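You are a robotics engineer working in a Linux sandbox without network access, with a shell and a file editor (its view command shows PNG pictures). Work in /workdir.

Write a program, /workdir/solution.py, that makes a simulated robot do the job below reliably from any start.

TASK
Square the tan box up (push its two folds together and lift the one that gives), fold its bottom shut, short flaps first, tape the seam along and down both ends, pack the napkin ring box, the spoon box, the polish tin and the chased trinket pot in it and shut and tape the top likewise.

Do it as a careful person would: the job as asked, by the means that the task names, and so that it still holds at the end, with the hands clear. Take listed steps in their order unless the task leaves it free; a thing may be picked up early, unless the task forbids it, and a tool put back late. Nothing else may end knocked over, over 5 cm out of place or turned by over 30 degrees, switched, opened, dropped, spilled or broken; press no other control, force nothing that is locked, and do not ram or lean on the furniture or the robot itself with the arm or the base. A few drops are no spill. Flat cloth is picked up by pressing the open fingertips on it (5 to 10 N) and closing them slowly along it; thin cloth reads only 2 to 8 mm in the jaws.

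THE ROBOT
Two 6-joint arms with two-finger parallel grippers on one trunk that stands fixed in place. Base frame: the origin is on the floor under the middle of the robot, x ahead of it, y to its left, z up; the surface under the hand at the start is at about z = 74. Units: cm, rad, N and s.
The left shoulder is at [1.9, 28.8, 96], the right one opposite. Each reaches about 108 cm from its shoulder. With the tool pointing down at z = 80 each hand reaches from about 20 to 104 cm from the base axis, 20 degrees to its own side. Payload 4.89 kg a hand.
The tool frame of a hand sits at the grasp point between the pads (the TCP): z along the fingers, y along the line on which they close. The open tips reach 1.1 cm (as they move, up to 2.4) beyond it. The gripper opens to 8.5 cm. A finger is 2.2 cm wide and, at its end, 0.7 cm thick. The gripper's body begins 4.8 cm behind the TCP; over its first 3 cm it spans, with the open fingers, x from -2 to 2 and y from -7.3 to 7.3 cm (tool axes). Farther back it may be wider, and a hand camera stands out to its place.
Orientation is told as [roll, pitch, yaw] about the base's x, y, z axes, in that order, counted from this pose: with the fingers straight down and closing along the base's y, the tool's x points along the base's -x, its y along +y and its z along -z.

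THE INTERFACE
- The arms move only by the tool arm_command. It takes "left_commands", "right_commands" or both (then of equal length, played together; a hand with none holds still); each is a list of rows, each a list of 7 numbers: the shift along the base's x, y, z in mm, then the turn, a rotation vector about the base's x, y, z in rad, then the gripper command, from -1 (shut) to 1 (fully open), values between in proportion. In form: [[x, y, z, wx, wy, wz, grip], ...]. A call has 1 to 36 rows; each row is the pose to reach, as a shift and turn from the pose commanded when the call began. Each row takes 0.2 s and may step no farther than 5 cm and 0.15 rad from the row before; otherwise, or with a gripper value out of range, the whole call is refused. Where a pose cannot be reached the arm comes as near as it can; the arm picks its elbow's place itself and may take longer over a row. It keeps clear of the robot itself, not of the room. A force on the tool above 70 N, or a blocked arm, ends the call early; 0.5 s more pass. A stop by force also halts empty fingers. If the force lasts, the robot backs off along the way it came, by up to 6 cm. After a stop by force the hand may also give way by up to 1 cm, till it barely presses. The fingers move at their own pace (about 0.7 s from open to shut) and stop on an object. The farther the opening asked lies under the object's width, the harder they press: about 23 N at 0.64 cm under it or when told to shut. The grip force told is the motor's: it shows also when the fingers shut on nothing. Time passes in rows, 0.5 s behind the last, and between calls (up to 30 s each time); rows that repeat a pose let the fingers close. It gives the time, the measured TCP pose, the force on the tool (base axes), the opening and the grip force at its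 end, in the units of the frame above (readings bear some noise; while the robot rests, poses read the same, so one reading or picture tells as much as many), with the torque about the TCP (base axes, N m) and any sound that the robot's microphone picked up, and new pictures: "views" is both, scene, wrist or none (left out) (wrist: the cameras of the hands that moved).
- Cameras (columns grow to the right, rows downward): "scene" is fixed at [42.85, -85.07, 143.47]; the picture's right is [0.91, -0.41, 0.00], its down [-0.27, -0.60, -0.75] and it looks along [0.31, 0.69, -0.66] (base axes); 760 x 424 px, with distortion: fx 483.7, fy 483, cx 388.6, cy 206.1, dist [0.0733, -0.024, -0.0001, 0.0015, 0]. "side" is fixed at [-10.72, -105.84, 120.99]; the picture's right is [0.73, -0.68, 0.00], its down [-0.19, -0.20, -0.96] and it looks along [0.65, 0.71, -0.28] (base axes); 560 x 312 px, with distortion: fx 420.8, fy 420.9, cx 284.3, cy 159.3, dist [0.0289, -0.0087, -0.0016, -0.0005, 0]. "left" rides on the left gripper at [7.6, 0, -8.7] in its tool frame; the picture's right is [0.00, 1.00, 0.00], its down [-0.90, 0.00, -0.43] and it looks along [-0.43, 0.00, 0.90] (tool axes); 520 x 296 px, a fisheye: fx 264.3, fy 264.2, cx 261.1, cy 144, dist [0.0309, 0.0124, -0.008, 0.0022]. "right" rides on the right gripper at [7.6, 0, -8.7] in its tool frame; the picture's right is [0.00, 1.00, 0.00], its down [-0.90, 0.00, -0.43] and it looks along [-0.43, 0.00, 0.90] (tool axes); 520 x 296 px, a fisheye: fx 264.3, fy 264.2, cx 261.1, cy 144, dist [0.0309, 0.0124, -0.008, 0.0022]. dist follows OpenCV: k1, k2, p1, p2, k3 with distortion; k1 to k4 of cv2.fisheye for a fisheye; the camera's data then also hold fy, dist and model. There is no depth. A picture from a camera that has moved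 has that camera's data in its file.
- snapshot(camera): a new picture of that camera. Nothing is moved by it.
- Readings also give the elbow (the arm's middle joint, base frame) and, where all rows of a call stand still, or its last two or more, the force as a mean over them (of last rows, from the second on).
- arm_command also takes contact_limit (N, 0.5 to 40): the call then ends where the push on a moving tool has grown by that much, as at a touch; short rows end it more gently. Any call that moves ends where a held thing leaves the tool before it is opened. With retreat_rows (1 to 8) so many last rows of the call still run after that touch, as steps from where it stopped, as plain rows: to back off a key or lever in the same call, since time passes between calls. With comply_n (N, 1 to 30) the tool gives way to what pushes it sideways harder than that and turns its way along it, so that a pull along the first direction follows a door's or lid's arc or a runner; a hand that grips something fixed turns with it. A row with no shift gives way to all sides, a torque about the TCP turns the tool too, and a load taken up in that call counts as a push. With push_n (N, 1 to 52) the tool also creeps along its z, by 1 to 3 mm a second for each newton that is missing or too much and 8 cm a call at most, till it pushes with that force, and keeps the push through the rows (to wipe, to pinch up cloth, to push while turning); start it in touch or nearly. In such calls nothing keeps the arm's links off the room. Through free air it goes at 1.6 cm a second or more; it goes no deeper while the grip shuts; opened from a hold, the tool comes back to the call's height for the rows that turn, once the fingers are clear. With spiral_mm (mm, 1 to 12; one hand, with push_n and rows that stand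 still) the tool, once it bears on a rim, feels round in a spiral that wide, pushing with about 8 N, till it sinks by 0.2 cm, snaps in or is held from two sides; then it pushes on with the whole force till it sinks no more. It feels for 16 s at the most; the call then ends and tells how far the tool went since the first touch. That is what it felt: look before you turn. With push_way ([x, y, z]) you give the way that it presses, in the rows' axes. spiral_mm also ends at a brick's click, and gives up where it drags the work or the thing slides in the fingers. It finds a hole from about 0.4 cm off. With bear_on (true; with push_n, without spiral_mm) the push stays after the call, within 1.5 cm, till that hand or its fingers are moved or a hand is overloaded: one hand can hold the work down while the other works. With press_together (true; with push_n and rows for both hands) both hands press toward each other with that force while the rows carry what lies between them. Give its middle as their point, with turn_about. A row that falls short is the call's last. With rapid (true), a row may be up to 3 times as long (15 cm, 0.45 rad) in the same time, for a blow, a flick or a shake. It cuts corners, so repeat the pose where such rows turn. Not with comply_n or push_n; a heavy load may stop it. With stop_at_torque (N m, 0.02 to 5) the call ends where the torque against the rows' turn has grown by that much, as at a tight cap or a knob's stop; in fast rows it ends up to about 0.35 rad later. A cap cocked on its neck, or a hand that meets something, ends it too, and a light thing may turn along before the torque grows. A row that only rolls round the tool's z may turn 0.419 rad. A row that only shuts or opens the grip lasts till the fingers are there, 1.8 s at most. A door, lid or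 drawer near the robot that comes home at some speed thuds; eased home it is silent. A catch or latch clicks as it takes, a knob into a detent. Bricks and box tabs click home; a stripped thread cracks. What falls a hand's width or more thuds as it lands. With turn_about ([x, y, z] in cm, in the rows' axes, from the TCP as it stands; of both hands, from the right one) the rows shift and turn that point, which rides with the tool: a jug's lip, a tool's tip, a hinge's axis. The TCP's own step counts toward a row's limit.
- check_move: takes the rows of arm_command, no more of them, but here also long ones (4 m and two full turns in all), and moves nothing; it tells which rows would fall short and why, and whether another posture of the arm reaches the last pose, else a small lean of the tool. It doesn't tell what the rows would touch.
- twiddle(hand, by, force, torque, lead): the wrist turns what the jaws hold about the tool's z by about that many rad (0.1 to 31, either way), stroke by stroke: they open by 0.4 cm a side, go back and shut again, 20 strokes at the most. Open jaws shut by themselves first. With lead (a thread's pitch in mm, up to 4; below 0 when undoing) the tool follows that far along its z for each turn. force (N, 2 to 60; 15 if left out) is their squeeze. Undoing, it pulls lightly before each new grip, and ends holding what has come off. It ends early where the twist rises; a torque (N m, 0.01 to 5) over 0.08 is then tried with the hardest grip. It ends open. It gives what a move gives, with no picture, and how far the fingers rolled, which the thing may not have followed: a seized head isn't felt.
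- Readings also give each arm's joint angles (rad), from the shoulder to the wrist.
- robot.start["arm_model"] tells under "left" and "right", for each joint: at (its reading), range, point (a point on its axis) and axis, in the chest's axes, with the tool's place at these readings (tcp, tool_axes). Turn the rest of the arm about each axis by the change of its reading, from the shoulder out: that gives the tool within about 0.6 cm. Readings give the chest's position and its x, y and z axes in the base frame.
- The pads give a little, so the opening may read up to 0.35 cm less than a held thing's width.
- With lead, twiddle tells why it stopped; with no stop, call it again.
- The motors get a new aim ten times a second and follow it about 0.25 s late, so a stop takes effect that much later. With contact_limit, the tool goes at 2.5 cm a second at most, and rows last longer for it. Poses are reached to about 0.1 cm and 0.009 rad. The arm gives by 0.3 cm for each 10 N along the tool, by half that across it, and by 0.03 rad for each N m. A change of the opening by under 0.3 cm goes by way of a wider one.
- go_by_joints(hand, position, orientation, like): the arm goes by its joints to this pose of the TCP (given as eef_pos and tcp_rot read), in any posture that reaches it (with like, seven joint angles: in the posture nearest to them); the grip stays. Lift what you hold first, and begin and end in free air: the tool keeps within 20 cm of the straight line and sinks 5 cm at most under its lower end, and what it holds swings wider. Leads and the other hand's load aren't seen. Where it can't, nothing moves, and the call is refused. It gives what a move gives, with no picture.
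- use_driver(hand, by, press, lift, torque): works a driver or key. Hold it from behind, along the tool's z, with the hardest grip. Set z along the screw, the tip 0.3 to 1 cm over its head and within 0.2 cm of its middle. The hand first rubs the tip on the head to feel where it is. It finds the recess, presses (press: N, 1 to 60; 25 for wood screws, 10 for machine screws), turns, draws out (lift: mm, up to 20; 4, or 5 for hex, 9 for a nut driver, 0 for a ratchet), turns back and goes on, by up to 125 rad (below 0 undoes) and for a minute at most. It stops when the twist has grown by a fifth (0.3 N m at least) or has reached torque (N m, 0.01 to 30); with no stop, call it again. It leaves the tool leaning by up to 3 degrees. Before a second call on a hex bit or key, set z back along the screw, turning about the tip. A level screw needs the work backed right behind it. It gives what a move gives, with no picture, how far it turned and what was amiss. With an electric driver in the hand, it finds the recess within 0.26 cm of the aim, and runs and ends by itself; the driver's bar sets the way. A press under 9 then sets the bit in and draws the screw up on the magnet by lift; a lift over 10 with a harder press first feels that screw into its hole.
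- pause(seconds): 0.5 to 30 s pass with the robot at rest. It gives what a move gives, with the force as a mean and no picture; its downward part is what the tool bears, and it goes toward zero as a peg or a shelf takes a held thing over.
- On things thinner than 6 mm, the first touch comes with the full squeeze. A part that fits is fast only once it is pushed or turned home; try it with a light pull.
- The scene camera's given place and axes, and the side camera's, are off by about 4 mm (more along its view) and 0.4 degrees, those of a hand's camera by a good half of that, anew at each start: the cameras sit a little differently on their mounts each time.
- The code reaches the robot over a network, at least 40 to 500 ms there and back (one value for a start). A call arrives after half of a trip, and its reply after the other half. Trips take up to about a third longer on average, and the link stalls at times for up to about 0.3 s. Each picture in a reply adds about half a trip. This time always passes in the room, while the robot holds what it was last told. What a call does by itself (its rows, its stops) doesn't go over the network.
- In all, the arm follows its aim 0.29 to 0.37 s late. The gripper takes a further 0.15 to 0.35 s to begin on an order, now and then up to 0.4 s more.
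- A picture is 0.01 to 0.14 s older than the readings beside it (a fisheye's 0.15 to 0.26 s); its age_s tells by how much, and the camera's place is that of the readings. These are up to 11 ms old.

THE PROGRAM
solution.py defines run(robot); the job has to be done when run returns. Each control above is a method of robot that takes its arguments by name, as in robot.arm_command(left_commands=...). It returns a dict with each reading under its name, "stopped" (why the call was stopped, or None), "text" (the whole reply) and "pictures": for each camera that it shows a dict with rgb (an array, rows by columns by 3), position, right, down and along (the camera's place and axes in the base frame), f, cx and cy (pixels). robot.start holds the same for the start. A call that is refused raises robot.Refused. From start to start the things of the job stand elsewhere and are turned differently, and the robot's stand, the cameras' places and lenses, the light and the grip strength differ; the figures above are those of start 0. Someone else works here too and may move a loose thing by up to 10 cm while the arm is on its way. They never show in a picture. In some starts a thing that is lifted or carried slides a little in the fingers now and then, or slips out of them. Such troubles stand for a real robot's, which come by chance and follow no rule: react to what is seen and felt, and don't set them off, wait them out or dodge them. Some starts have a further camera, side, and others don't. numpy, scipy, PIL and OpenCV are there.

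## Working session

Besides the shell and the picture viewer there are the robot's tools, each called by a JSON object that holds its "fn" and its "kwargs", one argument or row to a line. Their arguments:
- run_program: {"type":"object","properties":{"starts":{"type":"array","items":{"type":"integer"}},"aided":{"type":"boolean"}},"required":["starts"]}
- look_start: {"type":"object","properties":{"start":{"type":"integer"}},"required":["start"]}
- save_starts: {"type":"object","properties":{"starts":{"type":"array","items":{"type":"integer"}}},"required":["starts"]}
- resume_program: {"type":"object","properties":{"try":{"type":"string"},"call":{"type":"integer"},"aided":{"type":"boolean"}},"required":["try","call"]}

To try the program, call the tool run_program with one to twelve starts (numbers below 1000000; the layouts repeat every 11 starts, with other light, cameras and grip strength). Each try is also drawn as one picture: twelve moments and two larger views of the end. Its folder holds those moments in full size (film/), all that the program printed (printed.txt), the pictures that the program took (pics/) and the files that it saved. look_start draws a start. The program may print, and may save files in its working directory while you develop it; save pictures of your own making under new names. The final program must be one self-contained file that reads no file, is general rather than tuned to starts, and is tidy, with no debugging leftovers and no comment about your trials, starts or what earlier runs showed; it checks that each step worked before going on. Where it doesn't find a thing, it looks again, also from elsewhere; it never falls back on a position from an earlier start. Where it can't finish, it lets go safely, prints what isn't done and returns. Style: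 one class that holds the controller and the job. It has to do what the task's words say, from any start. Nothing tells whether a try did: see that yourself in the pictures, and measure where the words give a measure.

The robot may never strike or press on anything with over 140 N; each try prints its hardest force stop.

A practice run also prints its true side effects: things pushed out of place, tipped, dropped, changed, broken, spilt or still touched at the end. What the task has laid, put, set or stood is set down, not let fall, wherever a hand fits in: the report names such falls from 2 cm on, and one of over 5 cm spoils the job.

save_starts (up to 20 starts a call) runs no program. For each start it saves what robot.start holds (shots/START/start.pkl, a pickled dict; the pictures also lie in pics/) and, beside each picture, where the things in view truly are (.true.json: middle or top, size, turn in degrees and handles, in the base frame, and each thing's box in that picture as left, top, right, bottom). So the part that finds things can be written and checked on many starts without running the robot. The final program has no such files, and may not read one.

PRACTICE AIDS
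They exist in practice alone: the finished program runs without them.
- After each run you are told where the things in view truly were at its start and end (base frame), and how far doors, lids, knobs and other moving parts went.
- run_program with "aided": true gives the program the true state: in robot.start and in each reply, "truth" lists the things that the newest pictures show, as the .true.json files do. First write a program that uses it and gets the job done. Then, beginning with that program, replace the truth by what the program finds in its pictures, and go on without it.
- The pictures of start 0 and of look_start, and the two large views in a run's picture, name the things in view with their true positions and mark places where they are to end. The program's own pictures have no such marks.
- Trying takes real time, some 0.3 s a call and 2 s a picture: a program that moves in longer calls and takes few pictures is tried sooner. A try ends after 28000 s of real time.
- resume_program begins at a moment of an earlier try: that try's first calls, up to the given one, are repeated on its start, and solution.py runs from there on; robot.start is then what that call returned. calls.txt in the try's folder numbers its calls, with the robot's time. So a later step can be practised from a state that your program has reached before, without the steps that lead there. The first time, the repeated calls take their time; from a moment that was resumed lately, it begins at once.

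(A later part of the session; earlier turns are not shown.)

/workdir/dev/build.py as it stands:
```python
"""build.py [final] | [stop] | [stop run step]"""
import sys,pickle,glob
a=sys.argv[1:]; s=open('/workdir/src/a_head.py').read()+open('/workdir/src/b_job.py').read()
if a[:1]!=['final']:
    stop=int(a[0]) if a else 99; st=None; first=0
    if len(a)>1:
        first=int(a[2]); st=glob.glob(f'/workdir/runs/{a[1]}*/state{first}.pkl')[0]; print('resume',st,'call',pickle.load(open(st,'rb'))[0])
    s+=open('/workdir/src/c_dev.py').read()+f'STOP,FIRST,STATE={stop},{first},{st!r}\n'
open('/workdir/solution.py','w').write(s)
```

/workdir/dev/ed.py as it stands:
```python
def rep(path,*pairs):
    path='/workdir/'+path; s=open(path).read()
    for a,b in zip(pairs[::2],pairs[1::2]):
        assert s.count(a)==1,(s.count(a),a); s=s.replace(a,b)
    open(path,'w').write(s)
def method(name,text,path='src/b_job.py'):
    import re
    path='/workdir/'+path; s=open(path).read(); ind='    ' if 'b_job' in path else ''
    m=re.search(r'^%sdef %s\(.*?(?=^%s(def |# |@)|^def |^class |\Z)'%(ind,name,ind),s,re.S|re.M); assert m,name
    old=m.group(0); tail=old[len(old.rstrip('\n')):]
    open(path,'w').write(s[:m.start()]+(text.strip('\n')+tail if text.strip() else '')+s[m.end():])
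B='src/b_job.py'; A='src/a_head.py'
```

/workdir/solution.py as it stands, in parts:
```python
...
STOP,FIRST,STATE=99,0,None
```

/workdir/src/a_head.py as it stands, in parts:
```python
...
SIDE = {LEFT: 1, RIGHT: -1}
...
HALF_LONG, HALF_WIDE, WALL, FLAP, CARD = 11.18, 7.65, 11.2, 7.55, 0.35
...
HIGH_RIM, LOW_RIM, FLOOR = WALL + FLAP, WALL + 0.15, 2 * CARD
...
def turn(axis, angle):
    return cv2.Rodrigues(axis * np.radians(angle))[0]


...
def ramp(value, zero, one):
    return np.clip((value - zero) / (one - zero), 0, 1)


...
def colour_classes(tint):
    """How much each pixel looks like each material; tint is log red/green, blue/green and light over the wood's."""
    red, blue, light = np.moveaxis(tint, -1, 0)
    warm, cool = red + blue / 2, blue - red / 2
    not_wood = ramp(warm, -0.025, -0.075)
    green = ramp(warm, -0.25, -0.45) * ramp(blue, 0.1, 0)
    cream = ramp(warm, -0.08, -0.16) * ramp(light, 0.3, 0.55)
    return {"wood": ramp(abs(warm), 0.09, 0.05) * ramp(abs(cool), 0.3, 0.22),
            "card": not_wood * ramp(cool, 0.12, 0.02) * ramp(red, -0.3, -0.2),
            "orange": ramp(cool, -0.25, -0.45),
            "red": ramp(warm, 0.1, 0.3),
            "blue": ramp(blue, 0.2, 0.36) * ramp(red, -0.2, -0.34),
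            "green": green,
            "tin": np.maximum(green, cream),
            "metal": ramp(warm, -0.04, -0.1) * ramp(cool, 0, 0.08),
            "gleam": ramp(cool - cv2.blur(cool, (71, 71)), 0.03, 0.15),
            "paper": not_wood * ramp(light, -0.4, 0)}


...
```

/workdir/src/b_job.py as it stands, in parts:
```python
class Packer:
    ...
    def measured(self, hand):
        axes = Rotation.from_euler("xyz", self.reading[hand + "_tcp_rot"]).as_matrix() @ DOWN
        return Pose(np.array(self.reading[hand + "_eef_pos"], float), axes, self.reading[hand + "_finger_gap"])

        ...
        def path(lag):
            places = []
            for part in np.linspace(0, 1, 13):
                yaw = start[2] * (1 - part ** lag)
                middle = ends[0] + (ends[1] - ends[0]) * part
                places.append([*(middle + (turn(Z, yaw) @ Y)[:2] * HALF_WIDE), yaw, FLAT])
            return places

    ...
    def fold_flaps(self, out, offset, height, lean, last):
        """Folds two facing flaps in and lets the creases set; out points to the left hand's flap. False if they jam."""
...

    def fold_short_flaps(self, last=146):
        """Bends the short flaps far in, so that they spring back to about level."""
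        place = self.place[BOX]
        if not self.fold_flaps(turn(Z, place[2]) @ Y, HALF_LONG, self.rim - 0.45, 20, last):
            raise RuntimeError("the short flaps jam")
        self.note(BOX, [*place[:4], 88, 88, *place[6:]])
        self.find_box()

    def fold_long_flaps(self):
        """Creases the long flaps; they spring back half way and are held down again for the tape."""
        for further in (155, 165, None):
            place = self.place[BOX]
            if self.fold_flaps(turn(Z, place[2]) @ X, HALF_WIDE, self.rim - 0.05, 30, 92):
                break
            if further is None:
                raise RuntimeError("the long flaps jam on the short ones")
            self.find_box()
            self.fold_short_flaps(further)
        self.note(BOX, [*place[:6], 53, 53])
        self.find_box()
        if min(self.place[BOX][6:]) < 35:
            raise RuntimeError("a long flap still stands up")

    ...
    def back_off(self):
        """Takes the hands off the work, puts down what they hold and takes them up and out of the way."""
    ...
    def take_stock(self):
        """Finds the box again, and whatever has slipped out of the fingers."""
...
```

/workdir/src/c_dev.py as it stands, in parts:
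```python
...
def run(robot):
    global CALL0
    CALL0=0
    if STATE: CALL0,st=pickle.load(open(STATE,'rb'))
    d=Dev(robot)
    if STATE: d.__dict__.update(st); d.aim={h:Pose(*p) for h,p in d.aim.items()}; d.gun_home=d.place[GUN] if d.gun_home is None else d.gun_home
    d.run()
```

View /workdir/dev/m.png

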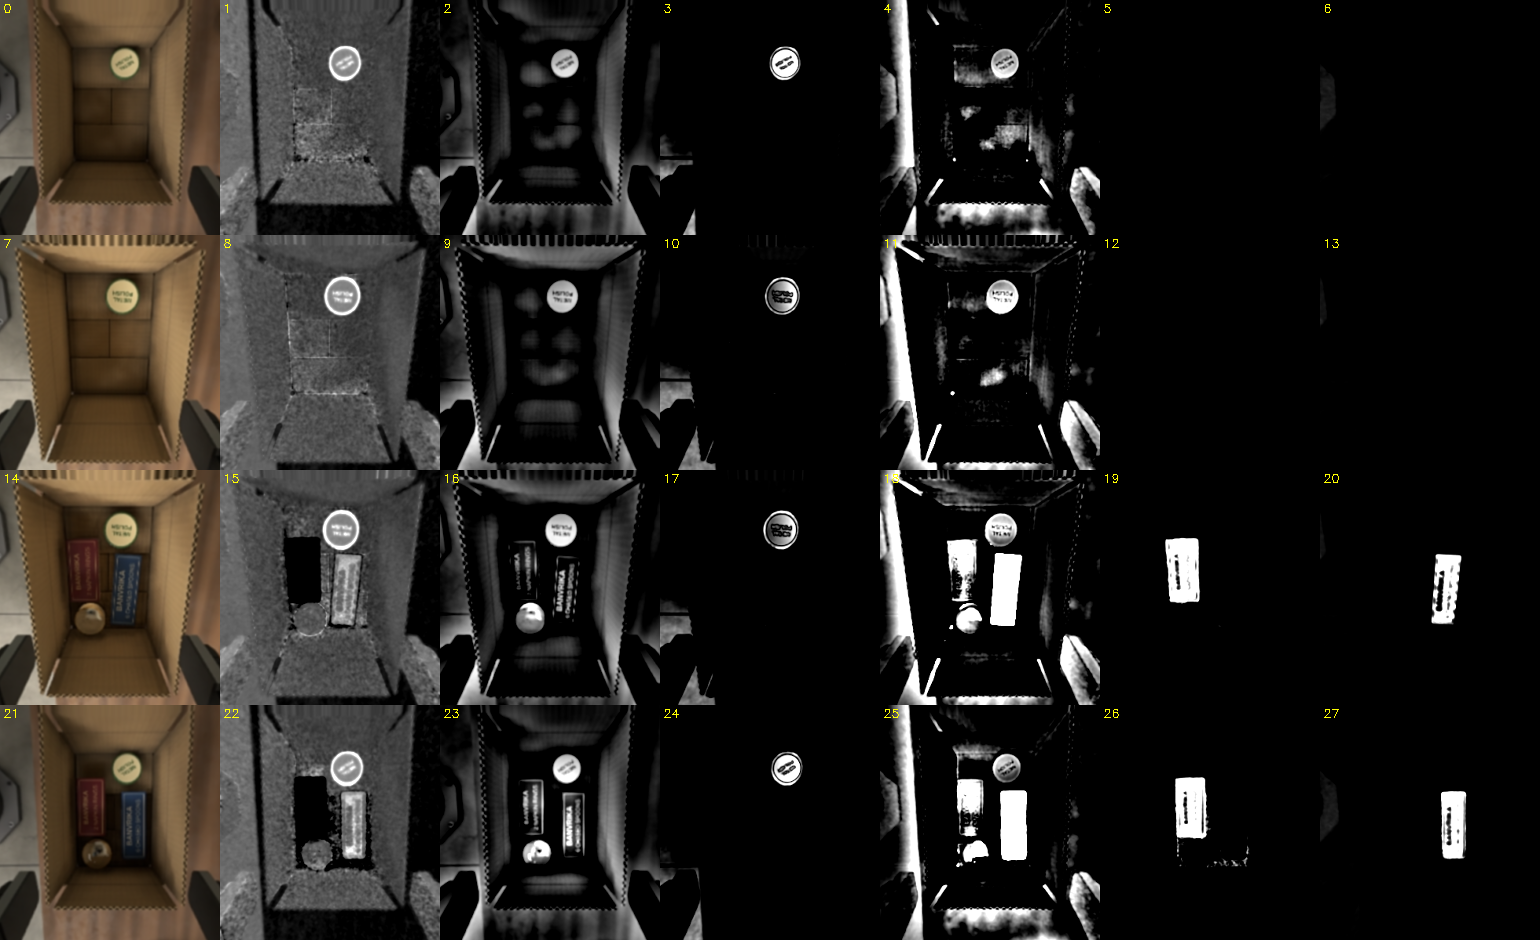

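```bash
cd /workdir && cat > /tmp/e.py <<'EOF'
import sys; sys.path[:0]=['/workdir/dev']
from ed import *
rep(A,"""    cream = ramp(warm, -0.08, -0.16) * ramp(light, 0.3, 0.55)
""","""    brighter, cooler = (value - cv2.blur(value, (71, 71)) for value in (light, cool))
    cream = ramp(warm, -0.08, -0.16) * ramp(np.maximum(light, brighter), 0.3, 0.55)
""",'ramp(cool - cv2.blur(cool, (71, 71)), 0.03, 0.15)','ramp(brighter + 1.5 * cooler, 0.25, 0.55)')
rep(B,"""    def fold_short_flaps(self, last=146):""","""    def fold_short_flaps(self, further=0):""",
"""        if not self.fold_flaps(turn(Z, place[2]) @ Y, HALF_LONG, self.rim - 0.45, 20, last):""",
"""        last = further + (154 if self.rim == HIGH_RIM else 150)
        if not self.fold_flaps(turn(Z, place[2]) @ Y, HALF_LONG, self.rim - 0.45, 20, last):""",
"for further in (155, 165, None):","for further in (6, 12, None):")
rep('src/c_dev.py',"""    d.run()
""","""    if LOST:
        d.aim={h:d.measured(h) for h in SIDE}; d.lost={LOST}; d.robot.n=CALL; d.back_off(); d.take_stock()
    d.run()
""")
rep('dev/build.py',"""f'STOP,FIRST,STATE={stop},{first},{st!r}\\n'""","""f'STOP,FIRST,STATE={stop},{first},{st!r}\\nLOST,CALL={(a[3],int(a[4])) if a[3:] else (None,0)}\\n'""")
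EOF
python3 /tmp/e.py; python3 dev/build.py 16 036 15 "spoon box" 228
```

```text
resume /workdir/runs/036_start7/state15.pkl call 221
```

{"fn": "resume_program", "kwargs": {
  "try": "036_start7",
  "call": 228,
  "aided": true
}}

```text
start 7: the program ran to its end; ended at 688 s after 36 calls; force stops 0; side effects: order spoons was dropped, not set down; spoon box was let fall 20 cm into its place; picture: runs/040_start7/film.png
truly, at the start (base frame, cm): tan box middle [76.5, -2.5, 74.2], turned -90.0 degrees; napkin ring box middle [79.1, 32.4, 76.2], turned 133.0 degrees; tan box inside top [71.5, -2.5, 81.8], turned -90.0 degrees; spoon box middle [65.6, 31.2, 75.3], turned 130.0 degrees; polish tin middle [75.6, 16.8, 75.5], turned 123.0 degrees; chased trinket pot middle [95.1, 10.9, 75.9], turned -151.0 degrees; tan box right bottom flap middle [67.5, -21.0, 74.4], turned to -0.0 degrees (shut 90.0, open 0.0); tan box back bottom flap middle [67.1, -17.5, 75.1], turned to 0.0 degrees (shut 90.0, open 0.0); tan box right wall middle [76.5, -21.0, 74.4], turned to 2.0 degrees (shut 90.0, open 0.0); tan box back wall middle [76.5, -17.5, 75.1], turned to 178.0 degrees (shut 90.0, open 0.0); tan box right top flap middle [85.5, -21.0, 74.4], turned to -0.0 degrees (shut 90.0, open 0.0); blue tape gun middle [78.9, -43.6, 76.9], turned 10.0 degrees; tan box back top flap middle [85.9, -17.5, 75.1], turned to 0.0 degrees (shut 90.0, open 0.0); tan box front bottom flap middle [67.1, -2.5, 74.2], turned to 0.0 degrees (shut 90.0, open 0.0); tan box left bottom flap middle [67.5, 1.0, 74.8], turned to 0.0 degrees (shut 90.0, open 0.0); tan box left wall middle [76.5, 1.0, 74.8], turned to 2.0 degrees (shut 90.0, open 0.0)
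truly, at the end (base frame, cm): tan box middle [80.4, -5.4, 79.7], turned -91.0 degrees; napkin ring box middle [79.1, 32.4, 76.2], turned 133.0 degrees; tan box inside top [72.7, -5.3, 74.8], turned -91.0 degrees; spoon box middle [75.2, -7.7, 76.0], turned -90.0 degrees; polish tin middle [75.0, 2.3, 76.2], turned -147.0 degrees; chased trinket pot middle [69.3, -13.1, 76.6], turned -159.0 degrees; tan box right top flap middle [72.6, -16.5, 88.7], turned to -0.0 degrees (shut 90.0, open 0.0); tan box left top flap middle [72.8, 5.9, 88.7], turned to 0.0 degrees (shut 90.0, open 0.0); tan box back top flap middle [64.9, -5.3, 89.1], turned to -1.4 degrees (shut 90.0, open 0.0); tan box front top flap middle [80.4, -5.4, 89.1], turned to -0.4 degrees (shut 90.0, open 0.0); tan box right wall middle [72.6, -16.5, 79.7], turned to 89.8 degrees (shut 90.0, open 0.0); tan box left wall middle [72.8, 5.9, 79.7], turned to 89.8 degrees (shut 90.0, open 0.0); tan box back wall middle [65.0, -5.3, 79.7], turned to 90.2 degrees (shut 90.0, open 0.0)
truly, parts that move: tan box right bottom flap turns from 90 (shut) to 0 (open) degrees: -0 at the start, -0 to 89.8 on the way, 89.8 at the end; tan box back bottom flap turns from 90 (shut) to 0 (open) degrees: 0 at the start, 0 to 90 on the way, 90 at the end; tan box right wall turns from 90 (shut) to 0 (open) degrees: 2 at the start, 2 to 89.8 on the way, 89.8 at the end; tan box back wall turns from 90 (shut) to 0 (open) degrees: 178 at the start, 90.2 to 178 on the way, 90.2 at the end; tan box right top flap turns from 90 (shut) to 0 (open) degrees: -0 at the start, -0 to -0 on the way, -0 at the end; tan box back top flap turns from 90 (shut) to 0 (open) degrees: 0 at the start, -1.4 to 0 on the way, -1.4 at the end;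 tan box front bottom flap turns from 90 (shut) to 0 (open) degrees: 0 at the start, 0 to 90.1 on the way, 90.1 at the end; tan box left bottom flap turns from 90 (shut) to 0 (open) degrees: 0 at the start, 0 to 89.8 on the way, 89.7 at the end
The box is packed, and taped at the bottom and the top.
```

```bash
cd /workdir && ls runs | tail -15 && cat runs/040_start7/log.txt | cut -c1-220 | head -100; ls runs/040_start7
```

```text
035_start7
036_start7
037_start7
038_start7
039_start0
039_start1
039_start10
039_start2
039_start3
039_start4
039_start5
039_start6
039_start8
039_start9
040_start7
229 [588] back_off l [ 72.3  -7.8 102.2] F[0 0 1] g4.4 heard: thud
230 [592] back_off/travel l [ 52.3  15.9 119. ] F[ 0  0 -1] g8.5 r [ 51.8 -41.9 119. ] F[0 0 0] g8.5
231 [595] take_stock/find_box/travel l [ 59.7  13.2 117.4] F[0 0 0] g8.5 r [ 59.5 -23.6 117.6] F[0 0 0] g8.5
   SEE tan box [72.41 -5.21 -0.5   0.    2.    0.33  1.78 -0.86] c=0.90 TRUE [72.7  -5.35 79.7 ] -1.0 backT=-1.4 leftW=89.8 rightW=89.8
234 [600] take_stock/find_item/look_into_box/travel l [ 72.3  -4.9 102.4] F[0 0 0] g8.5
   SEE polish tin [74.88  2.51  0.  ] c=0.84 TRUE [75.0, 2.3, 76.2] -148.0 0
   SEE chased trinket pot [75.48 -9.21  0.  ] c=0.46 TRUE [69.3, -13.1, 76.6] -159.0 0
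   SEE spoon box [ 74.98  -8.21 -61.12] c=0.75 TRUE [75.0, -8.3, 76.0] 120.0 3
=== step 15 pack the spoon box (call 235) 17:51:21
236 [609] pack/park/pick/travel l [73.3 -4.7 98.5] F[0 0 0] g5.7
   SEE spoon box [ 75.03  -8.28 -61.08] c=0.76 TRUE [75.0, -8.3, 76.0] 120.0 3
239 [620] pack/park/pick l [73.3 -5.1 77.5] F[1 1 0] g5.7
240 [622] pack/park/pick l [73.3 -5.1 77.5] F[0 0 0] g4.5
241 [624] pack/park/pick l [73.2 -5.2 79.5] F[ 0  0 -1] g4.5
242 [631] pack/park/put_aside/travel l [90.3 16.8 79.8] F[ 0  0 -2] g4.4
243 [635] pack/park/put_aside/set_down l [90.3 17.  77.2] F[-1  0  0] g4.4 stopped in row 14 (left hand): the force on the tool changed by as much as was asked; the commanded pose now lies on the row's line, as far along
244 [637] pack/park/put_aside/set_down l [90.3 17.  77.1] F[0 0 0] g5.4
245 [638] pack/park/put_aside l [89.6 18.2 86.2] F[-1  0 -1] g5.4
246 [642] pack/pick/travel l [91.3 15.3 85.8] F[0 0 0] g6.5
   SEE spoon box [ 92.04  13.75 -61.19] c=0.92 TRUE [92.0, 13.9, 75.3] 119.0 0
248 [643] pack/pick l [91.5 14.5 82.3] F[0 0 0] g6.5
249 [646] pack/pick l [91.9 13.8 77.1] F[0 1 0] g6.5
250 [648] pack/pick l [91.9 13.9 77.1] F[0 0 0] g4.4
251 [650] pack/pick l [91.9 13.9 79.1] F[ 0  0 -1] g4.4
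253 [659] pack/travel l [72.3 -8.  98.5] F[ 0  0 -1] g4.4
255 [669] pack l [74.5 -8.  81.4] F[ 0  0 -1] g4.4
256 [672] pack/set_down l [74.6 -7.8 78.3] F[ 0  0 -1] g4.4 stopped in row 16 (left hand): the force on the tool changed by as much as was asked; the commanded pose now lies on the row's line, as far along as t
257 [674] pack/set_down l [74.6 -7.8 78.3] F[0 0 0] g5.5
258 [678] pack l [72.4 -8.  84.8] F[ 0 -1  0] g5.5
259 [682] pack l [72.5 -8.  98.4] F[0 0 0] g0.0
260 [683] pack/find_item/look_into_box/travel l [ 72.7  -4.7 102.4] F[0 0 0] g8.5
   SEE polish tin [74.92  2.46  0.  ] c=0.86 TRUE [75.0, 2.3, 76.2] -147.0 0
   SEE chased trinket pot [ 69.12 -12.66   0.  ] c=0.54 TRUE [69.3, -13.1, 76.6] -159.0 0
   SEE spoon box [75.02 -7.64 89.46] c=0.81 TRUE [75.2, -7.7, 76.0] -90.0 0
262 [687] pack/find_box/travel l [ 59.4  12.9 117.4] F[0 0 0] g8.5 r [ 59.6 -23.4 117.6] F[0 0 0] g8.5
   SEE tan box [72.44 -5.25  0.08  0.    1.83  0.71  1.76 -0.89] c=0.96 TRUE [72.7  -5.35 79.7 ] -1.0 backT=-1.4 leftW=89.8 rightW=89.8
=== step 16 pack the napkin ring box (call 264) 17:52:43
calls.txt
film
film.png
log.txt
pics
printed.txt
solution.py
state15.pkl
state16.pkl
v232_left.pkl
v232_left.png
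v233_right.pkl
v233_right.png
v235_left.pkl
v235_left.png
v237_left.pkl
v237_left.png
v247_left.pkl
v247_left.png
v261_left.pkl
v261_left.png
v263_left.pkl
v263_left.png
v264_right.pkl
v264_right.png
```

```bash
cd /workdir && wc -l src/*.py && cat src/a_head.py
```

```text
  400 src/a_head.py
 1012 src/b_job.py
   66 src/c_dev.py
 1478 total
"""Squares up a flat carton, tapes its bottom, packs four things in it and tapes its top.

Lengths are in cm, angles in degrees and forces in N, in the base frame. A shape is a list
of convex parts, each given by its corners; a place is [x, y, yaw, ...] on the table.
"""
import re
from collections import namedtuple
from functools import lru_cache, partial
from itertools import combinations, product

import cv2
import numpy as np
from scipy.optimize import minimize
from scipy.spatial import ConvexHull
from scipy.spatial.transform import Rotation

Pose = namedtuple("Pose", "at axes gap")
View = namedtuple("View", "eye axes colours light free")

X, Y, Z = np.eye(3)
DOWN = np.diag([-1.0, 1.0, -1.0])
LEFT, RIGHT = "left", "right"
SIDE = {LEFT: 1, RIGHT: -1}
TABLE = 74.0
OPEN = 8.5
GIVE = 0.033
CAMERA = np.array([7.6, 0, -8.7])
FOCAL, WIDTH, HEIGHT = 264.0, 800, 400
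UPPER_ARM, FOREARM = 42.5, 39.2
JOINT_LOW = np.array([-2.9, -1.6, 0.3, -1.08, 0.3, -2.98])
JOINT_HIGH = np.array([2.9, 1.9, 2.8, 4.7, 2.84, 2.98])
CELL = 0.5
GRID = np.dstack(np.mgrid[45:125:CELL, -95:65:CELL])

# The carton: half its length and width between the middles of its walls, and its card.
HALF_LONG, HALF_WIDE, WALL, FLAP, CARD = 11.18, 7.65, 11.2, 7.55, 0.35
HALF_TUBE = WALL / 2 + FLAP
HIGH_RIM, LOW_RIM, FLOOR = WALL + FLAP, WALL + 0.15, 2 * CARD
FLAT = 2.0

# The tape gun as it lies: x from the middle of its handle to the roller, z up.
GUN_HEIGHT = 2.9
GUN_GRIP = np.array([4.4, 0.0, 0.4, 44.0])
GUN_TWIST = 0.00042
GUN_ROLL = np.array([12.95, 2.8, 0])
GUN_ROLLER = np.array([23.5, -3.3, 0])
ROLLER_RADIUS, TAPE_TAIL = 1.2, 5.5
TAPING_PLACE = np.array([0.0, -4.0, 52.0])

BOX, GUN, LEAFLET = "tan box", "tape gun", "leaflet"
NAPKIN, SPOON, TIN, POT = "napkin ring box", "spoon box", "polish tin", "chased trinket pot"
SIZE = {NAPKIN: (10.0, 4.8, 4.4), SPOON: (12.5, 4.4, 2.6), TIN: (5.4, 5.4, 3.0), POT: (5.4, 5.4, 3.8)}
ROUND = (TIN, POT)
COLOUR = {NAPKIN: "red", SPOON: "blue", TIN: "tin", POT: "metal"}
PACKING_PITCH = {NAPKIN: -8, SPOON: -8, TIN: 20, POT: 20}
APPROACH, PLUNGE = 9.0, 20.5

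# Each item's place in the box (across, along, yaw), in the order that leaves room for the hand.
BERTH = {TIN: (2.6, 7.4, 90), POT: (-3.4, -7.6, -90), SPOON: (3.0, -2.5, -90), NAPKIN: (-4.1, 0.9, 90)}


def unit(vector):
    return vector / np.linalg.norm(vector)


def turn(axis, angle):
    return cv2.Rodrigues(axis * np.radians(angle))[0]


def sin(angle):
    return np.sin(np.radians(angle))


def cos(angle):
    return np.cos(np.radians(angle))


def ramp(value, zero, one):
    return np.clip((value - zero) / (one - zero), 0, 1)


def point(place, height=0.0):
    """The point at a height over a place on the table."""
    return np.array([place[0], place[1], TABLE + height])


def block(*spans):
    return np.array(list(product(*spans)), float)


def drum(radius, *heights):
    return np.array([[radius * cos(a), radius * sin(a), z] for a in range(0, 360, 15) for z in heights])


def placed(parts, place):
    axes, origin = turn(Z, place[2]), point(place)
    return [part @ axes.T + origin for part in parts]


def carried(parts, pose):
    return [part @ pose.axes.T + pose.at for part in parts]


def sheet(start, end, half):
    """A piece of card from one line to another; half is half of such a line."""
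    out = unit(np.cross(end - start, half)) * CARD / 2
    return np.array([edge + i * half + j * out for edge in (start, end) for i in (-1, 1) for j in (-1, 1)])


def tube_shape(place):
    """The carton lying on a long wall; place[3] is how far its end walls have risen."""
    rise = 2 * HALF_WIDE * (Z * sin(place[3]) - Y * cos(place[3]))
    left, right = (Y * side * HALF_LONG + Z * CARD / 2 for side in (1, -1))
    layer = Z * CARD * max(cos(place[3]), 0)
    walls = ((left, right), (right, right + rise), (left + layer, left + rise + layer),
             (left + rise + layer, right + rise + layer))
    return placed([sheet(*wall, X * HALF_TUBE) for wall in walls], place)


def box_shape(place, rim):
    """The standing carton; place[3:] is its skew and the folds of its left, right, far and near flap."""
    across = turn(Z, place[3]) @ X
    body = block((-1, 1), (-1, 1), (0, 1)) @ [across * (HALF_WIDE + CARD / 2), Y * (HALF_LONG + CARD / 2), Z * rim]
    parts = [body]
    ends = [(Y * side, HALF_LONG, across * (HALF_WIDE - CARD), rim - CARD) for side in (1, -1)]
    sides = [(across * side, HALF_WIDE, Y * (HALF_LONG - CARD / 2), rim) for side in (1, -1)]
    for (out, offset, half, height), fold in zip(ends + sides, place[4:]):
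        hinge = out * offset + Z * height
        parts.append(sheet(hinge, hinge + FLAP * (Z * cos(fold) - out * sin(fold)), half))
    return placed(parts, place)


def item_parts(name):
    length, width, height = SIZE[name]
    if name in ROUND:
        return [drum(width / 2, 0, height)]
    return [block((-length / 2, length / 2), (-width / 2, width / 2), (0, height))]


def item_face(name):
    """What shows of an item: the pot's side mirrors the table, so only its lid does."""
    if name == POT:
        return [np.vstack([drum(2.65, 3.25), drum(1.5, 3.8)])]
    return [drum(2.7, 0.4, 3.0)] if name == TIN else item_parts(name)


def gun_blue():
    return [block((-6, 7.2), (-1.1, 1.1), (-1.5, 1.5)), drum(3.7, 2.5) + GUN_ROLL]


def gun_parts():
    return gun_blue()[:1] + [drum(5.5, -2.4, 2.4) + GUN_ROLL, block((7, 24.7), (-4.5, 0), (-2.9, 2.9))]


def lying_gun(parts, place):
    return placed([part + Z * GUN_HEIGHT for part in parts], place)


def held_gun(parts, pose, grip):
    """The gun in a hand; grip is the TCP's place in the gun's frame and the fingers' pitch toward the roller."""
    return carried([(part - grip[:3]) @ facing(180, -grip[3]) for part in parts], pose)


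def leaflet_parts():
    return [np.vstack([block((-9.7, 9.7), (-21, 21), (0,)), block((0,), (-21, 21), (26.5,))])]


def leaflet_foot():
    return [np.vstack([block((-9.7,), (-21, 21), (0,)), block((-7.5,), (-21, 21), (6,))])]


def tip_reach(gap):
    """How far the fingertips stand beyond the TCP."""
    return float(np.interp(gap, [0, 2, 4, 6, 7.5, 8.5], [2.42, 2.38, 2.2, 1.87, 1.47, 1.1]))


def hand_parts(gap):
    """The gripper in its tool frame: pads, links and knuckles, then the body, its plug and the camera."""
    tip, inner = tip_reach(gap), gap / 2
    swing = 39 - 5.2 * gap
    knuckle = block((-2, 2), (0, 3.8 + 3.17 * cos(swing)), np.array([-9, -7.6]) + 3.17 * sin(swing))
    pad = block((-1.1, 1.1), (inner, inner + 1.35), (tip - 3.8, tip - 0.5))
    finger = [np.vstack([pad, block((-1.1, 1.1), (inner, inner + 0.75), (tip,))]),
              block((-1.9, 1.9), (inner, inner + 3.1), (tip - 6.5, tip - 3.6)),
              np.vstack([knuckle, block((-2, 2), (inner + 3.1,), (tip - 4.8,)), block((-2, 2), (0, 3.8), (-9.3,))])]
    body = [drum(3.8, -22, -7), block((-5.4, -3), (-2, 2), (-12.3, -8.4)), block((3, 10), (-2, 2), (-11.8, -8.4))]
    return finger + [part * [1, -1, 1] for part in finger] + body


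def project(view, points):
    local = (points - view.eye) @ view.axes
    return FOCAL * local[..., :2] / np.maximum(local[..., 2:], 0.5) + (WIDTH / 2, HEIGHT / 2)


def outline(view, parts, grow=0):
    """The mask of the pixels that a shape covers."""
    mask = np.zeros((HEIGHT, WIDTH), np.uint8)
    for part in parts:
        cv2.fillConvexPoly(mask, cv2.convexHull(np.int32(project(view, part) * 16)), 1, shift=4)
    return cv2.dilate(mask, np.ones((2 * grow + 1,) * 2, np.uint8)) if grow else mask


def sample(view, image, points):
    """The values of an image at an array of points, zero outside it."""
    pixels = np.float32(project(view, points))
    values = cv2.remap(np.float32(image), pixels.reshape(-1, *pixels.shape[-2:]), None, cv2.INTER_LINEAR)
    return values.reshape(points.shape[:-1] + image.shape[2:])


def level(height):
    """The grid over the table, at a height."""
    return np.dstack([GRID, np.full(GRID.shape[:2], TABLE + height)])


def disc_mean(image, inner, outer):
    """The mean of a map of the grid over a ring around each cell."""
    cells = int(outer / CELL)
    radius = np.hypot(*np.mgrid[-cells:cells + 1, -cells:cells + 1]) * CELL
    kernel = np.float32((radius >= inner) & (radius <= outer))
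    return cv2.filter2D(image, -1, kernel / kernel.sum())


def straightened(picture):
    """A fisheye picture as a pinhole camera would take it, and the mask of its valid pixels."""
    lens = np.array([[picture["f"], 0, picture["cx"]], [0, picture["fy"], picture["cy"]], [0, 0, 1]])
    pinhole = np.array([[FOCAL, 0, WIDTH / 2], [0, FOCAL, HEIGHT / 2], [0, 0, 1]])
    maps = cv2.fisheye.initUndistortRectifyMap(lens, np.array(picture["dist"], float), np.eye(3), pinhole,
                                               (WIDTH, HEIGHT), cv2.CV_32F)
    rgb = cv2.GaussianBlur(np.float32(picture["rgb"]), (0, 0), 0.9)
    valid = cv2.remap(np.ones(rgb.shape[:2], np.uint8), *maps, cv2.INTER_NEAREST)
    return cv2.remap(rgb, *maps, cv2.INTER_LINEAR, borderMode=cv2.BORDER_REPLICATE), valid


def colour_classes(tint):
    """How much each pixel looks like each material; tint is log red/green, blue/green and light over the wood's."""
    red, blue, light = np.moveaxis(tint, -1, 0)
    warm, cool = red + blue / 2, blue - red / 2
    not_wood = ramp(warm, -0.025, -0.075)
    green = ramp(warm, -0.25, -0.45) * ramp(blue, 0.1, 0)
    brighter, cooler = (value - cv2.blur(value, (71, 71)) for value in (light, cool))
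    cream = ramp(warm, -0.08, -0.16) * ramp(np.maximum(light, brighter), 0.3, 0.55)
    return {"wood": ramp(abs(warm), 0.09, 0.05) * ramp(abs(cool), 0.3, 0.22),
            "card": not_wood * ramp(cool, 0.12, 0.02) * ramp(red, -0.3, -0.2),
            "orange": ramp(cool, -0.25, -0.45),
            "red": ramp(warm, 0.1, 0.3),
            "blue": ramp(blue, 0.2, 0.36) * ramp(red, -0.2, -0.34),
            "green": green,
            "tin": np.maximum(green, cream),
            "metal": ramp(warm, -0.04, -0.1) * ramp(cool, 0, 0.08),
            "gleam": ramp(brighter + 1.5 * cooler, 0.25, 0.55),
            "paper": not_wood * ramp(light, -0.4, 0)}


def evidence(view, colour, hidden=()):
    """An image that is 1 where the colour is, -1 where it is not and 0 where something else may hide it."""
    return (2 * view.colours[colour] - 1) * (view.free > outline(view, hidden, 2))


def blob(proofs, height, inner, outer):
    """Where over the table the evidence best fills a disc at a height, with little in a ring around it."""
    votes = [sample(view, proof, level(height)) for view, proof in proofs]
    filled = np.float32(np.clip(np.sum(votes, axis=0) / np.maximum(np.count_nonzero(votes, axis=0), 1), 0, 1))
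    score = disc_mean(filled, 0, inner) - disc_mean(filled, outer, outer + 1.5)
    return GRID[np.unravel_index(score.argmax(), score.shape)]


def fit(proofs, shape, guesses, steps):
    """The parameters at which a shape best covers the evidence in some views; a step of 0 fixes one."""
    steps = np.array(steps, float)
    basis = np.diag(steps)[steps > 0]

    def cost(shift, origin):
        parts = shape(origin + shift @ basis)
        masks = [outline(view, parts) for view, _ in proofs]
        return -sum(cv2.mean(proof, mask)[0] * cv2.countNonZero(mask) for (_, proof), mask in zip(proofs, masks))

    def descend(origin, scale, tolerance):
        simplex = np.vstack([np.zeros(len(basis)), np.eye(len(basis)) * scale])
        found = minimize(cost, simplex[0], (origin,), "Nelder-Mead",
                         options={"initial_simplex": simplex, "xatol": tolerance, "fatol": np.inf})
        return found.fun, origin + found.x @ basis

    best = min((descend(np.array(guess, float), 1, 0.2) for guess in guesses), key=lambda found: found[0])[1]
    for scale in (-0.6, 0.3):
        best = descend(best, scale, 0.02)[1]
    return best


def contrast(proofs, parts):
    """How well a shape stands out in the evidence, from 0 to 1: its inside against the band around it."""
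    inside, around = [], []
    for view, proof in proofs:
        mask = outline(view, parts)
        inside.append(proof[(mask > 0) & (proof != 0)])
        around.append(proof[(outline(view, parts, 7) > outline(view, parts, 2)) & (proof != 0)])
    inside, around = np.concatenate(inside), np.concatenate(around)
    return (inside.mean() - around.mean()) / 2 if min(len(inside), len(around)) > 60 else 0.0


def skin(parts, spacing):
    """Points along the edges and face diagonals of a shape."""
    points = []
    for part in parts:
        for triangle in ConvexHull(part).simplices:
            for a, b in combinations(part[np.sort(triangle)], 2):
                points.append(np.linspace(a, b, 2 + int(np.linalg.norm(a - b) / spacing)))
    return np.unique(np.vstack(points).round(2), axis=0)


@lru_cache(maxsize=None)
def hand_skin(gap):
    return skin(hand_parts(gap), 3.0)


def faces(parts):
    return [ConvexHull(part).equations for part in parts]


def clearance(points, solids):
    """The least distance of points from convex solids, each given by its faces; below 0 inside."""
    return min((np.min(np.max(points @ solid[:, :3].T + solid[:, 3], axis=1)) for solid in solids), default=np.inf)


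def facing(yaw, pitch=0.0, roll=0.0):
    """Tool axes with the camera looking along yaw, and the fingers swung from straight down that way by pitch."""
    return turn(Z, yaw) @ turn(X, roll) @ turn(Y, -pitch) @ DOWN


def shifted(pose, shift, gap=None):
    return Pose(pose.at + shift, pose.axes, pose.gap if gap is None else gap)


def raised(way, height):
    return {hand: shifted(pose, Z * height) for hand, pose in way.items()}


def touching(axes, gap, spot, normal=Z):
    """The pose in which the fingertips just touch a surface around a spot."""
    stand_off = 1.1 * abs(axes[:, 0] @ normal) + (gap / 2 + 0.7) * abs(axes[:, 1] @ normal)
    return Pose(spot + normal * stand_off - axes[:, 2] * tip_reach(gap), axes, gap)


def lookout(eye, yaw, pitch):
    axes = facing(yaw, pitch)
    return Pose(np.array(eye, float) - axes @ CAMERA, axes, OPEN)


def forearm_end(hand, pose):
    """Points on the underside of the wrist link that juts out sideways to the forearm."""
    pan, lift, elbow, nod = arm_joints(hand, pose)[:4]
    out, sideways, _ = turn(Z, -SIDE[hand] * np.degrees(pan)).T
    link = np.cos(lift + elbow - nod) * out - np.sin(lift + elbow - nod) * Z
    middle = pose.at - 24.2 * pose.axes[:, 2] - 10 * link
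    return middle + block((-2, 2), (-3, 4, 11, 18), (-6,)) @ [out, sideways * SIDE[hand], Z]


def arm_joints(hand, pose):
    """The six joint angles (rad) for a pose, those of the left arm mirrored; None if it is out of reach."""
    mirror = np.diag([1.0, -SIDE[hand], 1.0])
    across, closing, along = (mirror @ pose.axes @ mirror).T
    wrist = mirror @ pose.at - 24.2 * along - (6, -42, 96)
    pan = np.arctan2(wrist[1], wrist[0]) - np.arcsin(13.4 / max(np.hypot(*wrist[:2]), 13.4))
    out = np.array([np.cos(pan), np.sin(pan), 0])
    tilt = np.arctan2(-along @ out, -along[2])
    link = np.cos(tilt) * out - np.sin(tilt) * Z
    far, high = (wrist - 10 * link) @ out, wrist[2] - 10 * link[2]
    bend = (far ** 2 + high ** 2 - UPPER_ARM ** 2 - FOREARM ** 2) / (2 * UPPER_ARM * FOREARM)
    if abs(bend) > 1:
        return None
    elbow = np.arccos(bend)
    lift = np.arctan2(far, high) - np.arctan2(FOREARM * np.sin(elbow), UPPER_ARM + FOREARM * bend)
    nod = (lift + elbow - tilt + 1.335) % (2 * np.pi) - 1.335
    return np.array([pan, lift, elbow, nod, np.arccos(along[1] * out[0] - along[0] * out[1]),
                     np.arctan2(closing @ link, -across @ link)])


def reaches(hand, *poses):
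    for pose in poses:
        joints = arm_joints(hand, pose)
        if joints is None or np.any(joints < JOINT_LOW) or np.any(joints > JOINT_HIGH):
            return False
    return True


def sweep(hand, start, end):
    """The motion between two poses as a function of 0..1, and its angle; it rolls the way that the wrist can."""
    axis = np.cross(start.axes[:, 2], end.axes[:, 2]) + 1e-12
    swing = np.degrees(np.arctan2(np.linalg.norm(axis), start.axes[:, 2] @ end.axes[:, 2]))
    rest = (turn(unit(axis), swing) @ start.axes).T @ end.axes
    roll = np.degrees(np.arctan2(rest[1, 0], rest[0, 0]))

    def between(part):
        axes = turn(unit(axis), swing * part) @ start.axes @ turn(Z, roll * part)
        return Pose(start.at + (end.at - start.at) * part, axes, end.gap)

    if abs(roll) > 3:
        joints = [arm_joints(hand, between(part)) for part in np.linspace(0, 1, 9)]
        wrist = [angles[5] for angles in joints if angles is not None] or [0.0]
        roll -= SIDE[hand] * np.degrees(wrist[-1] - np.unwrap(wrist)[-1])
    return between, np.hypot(swing, roll)
```

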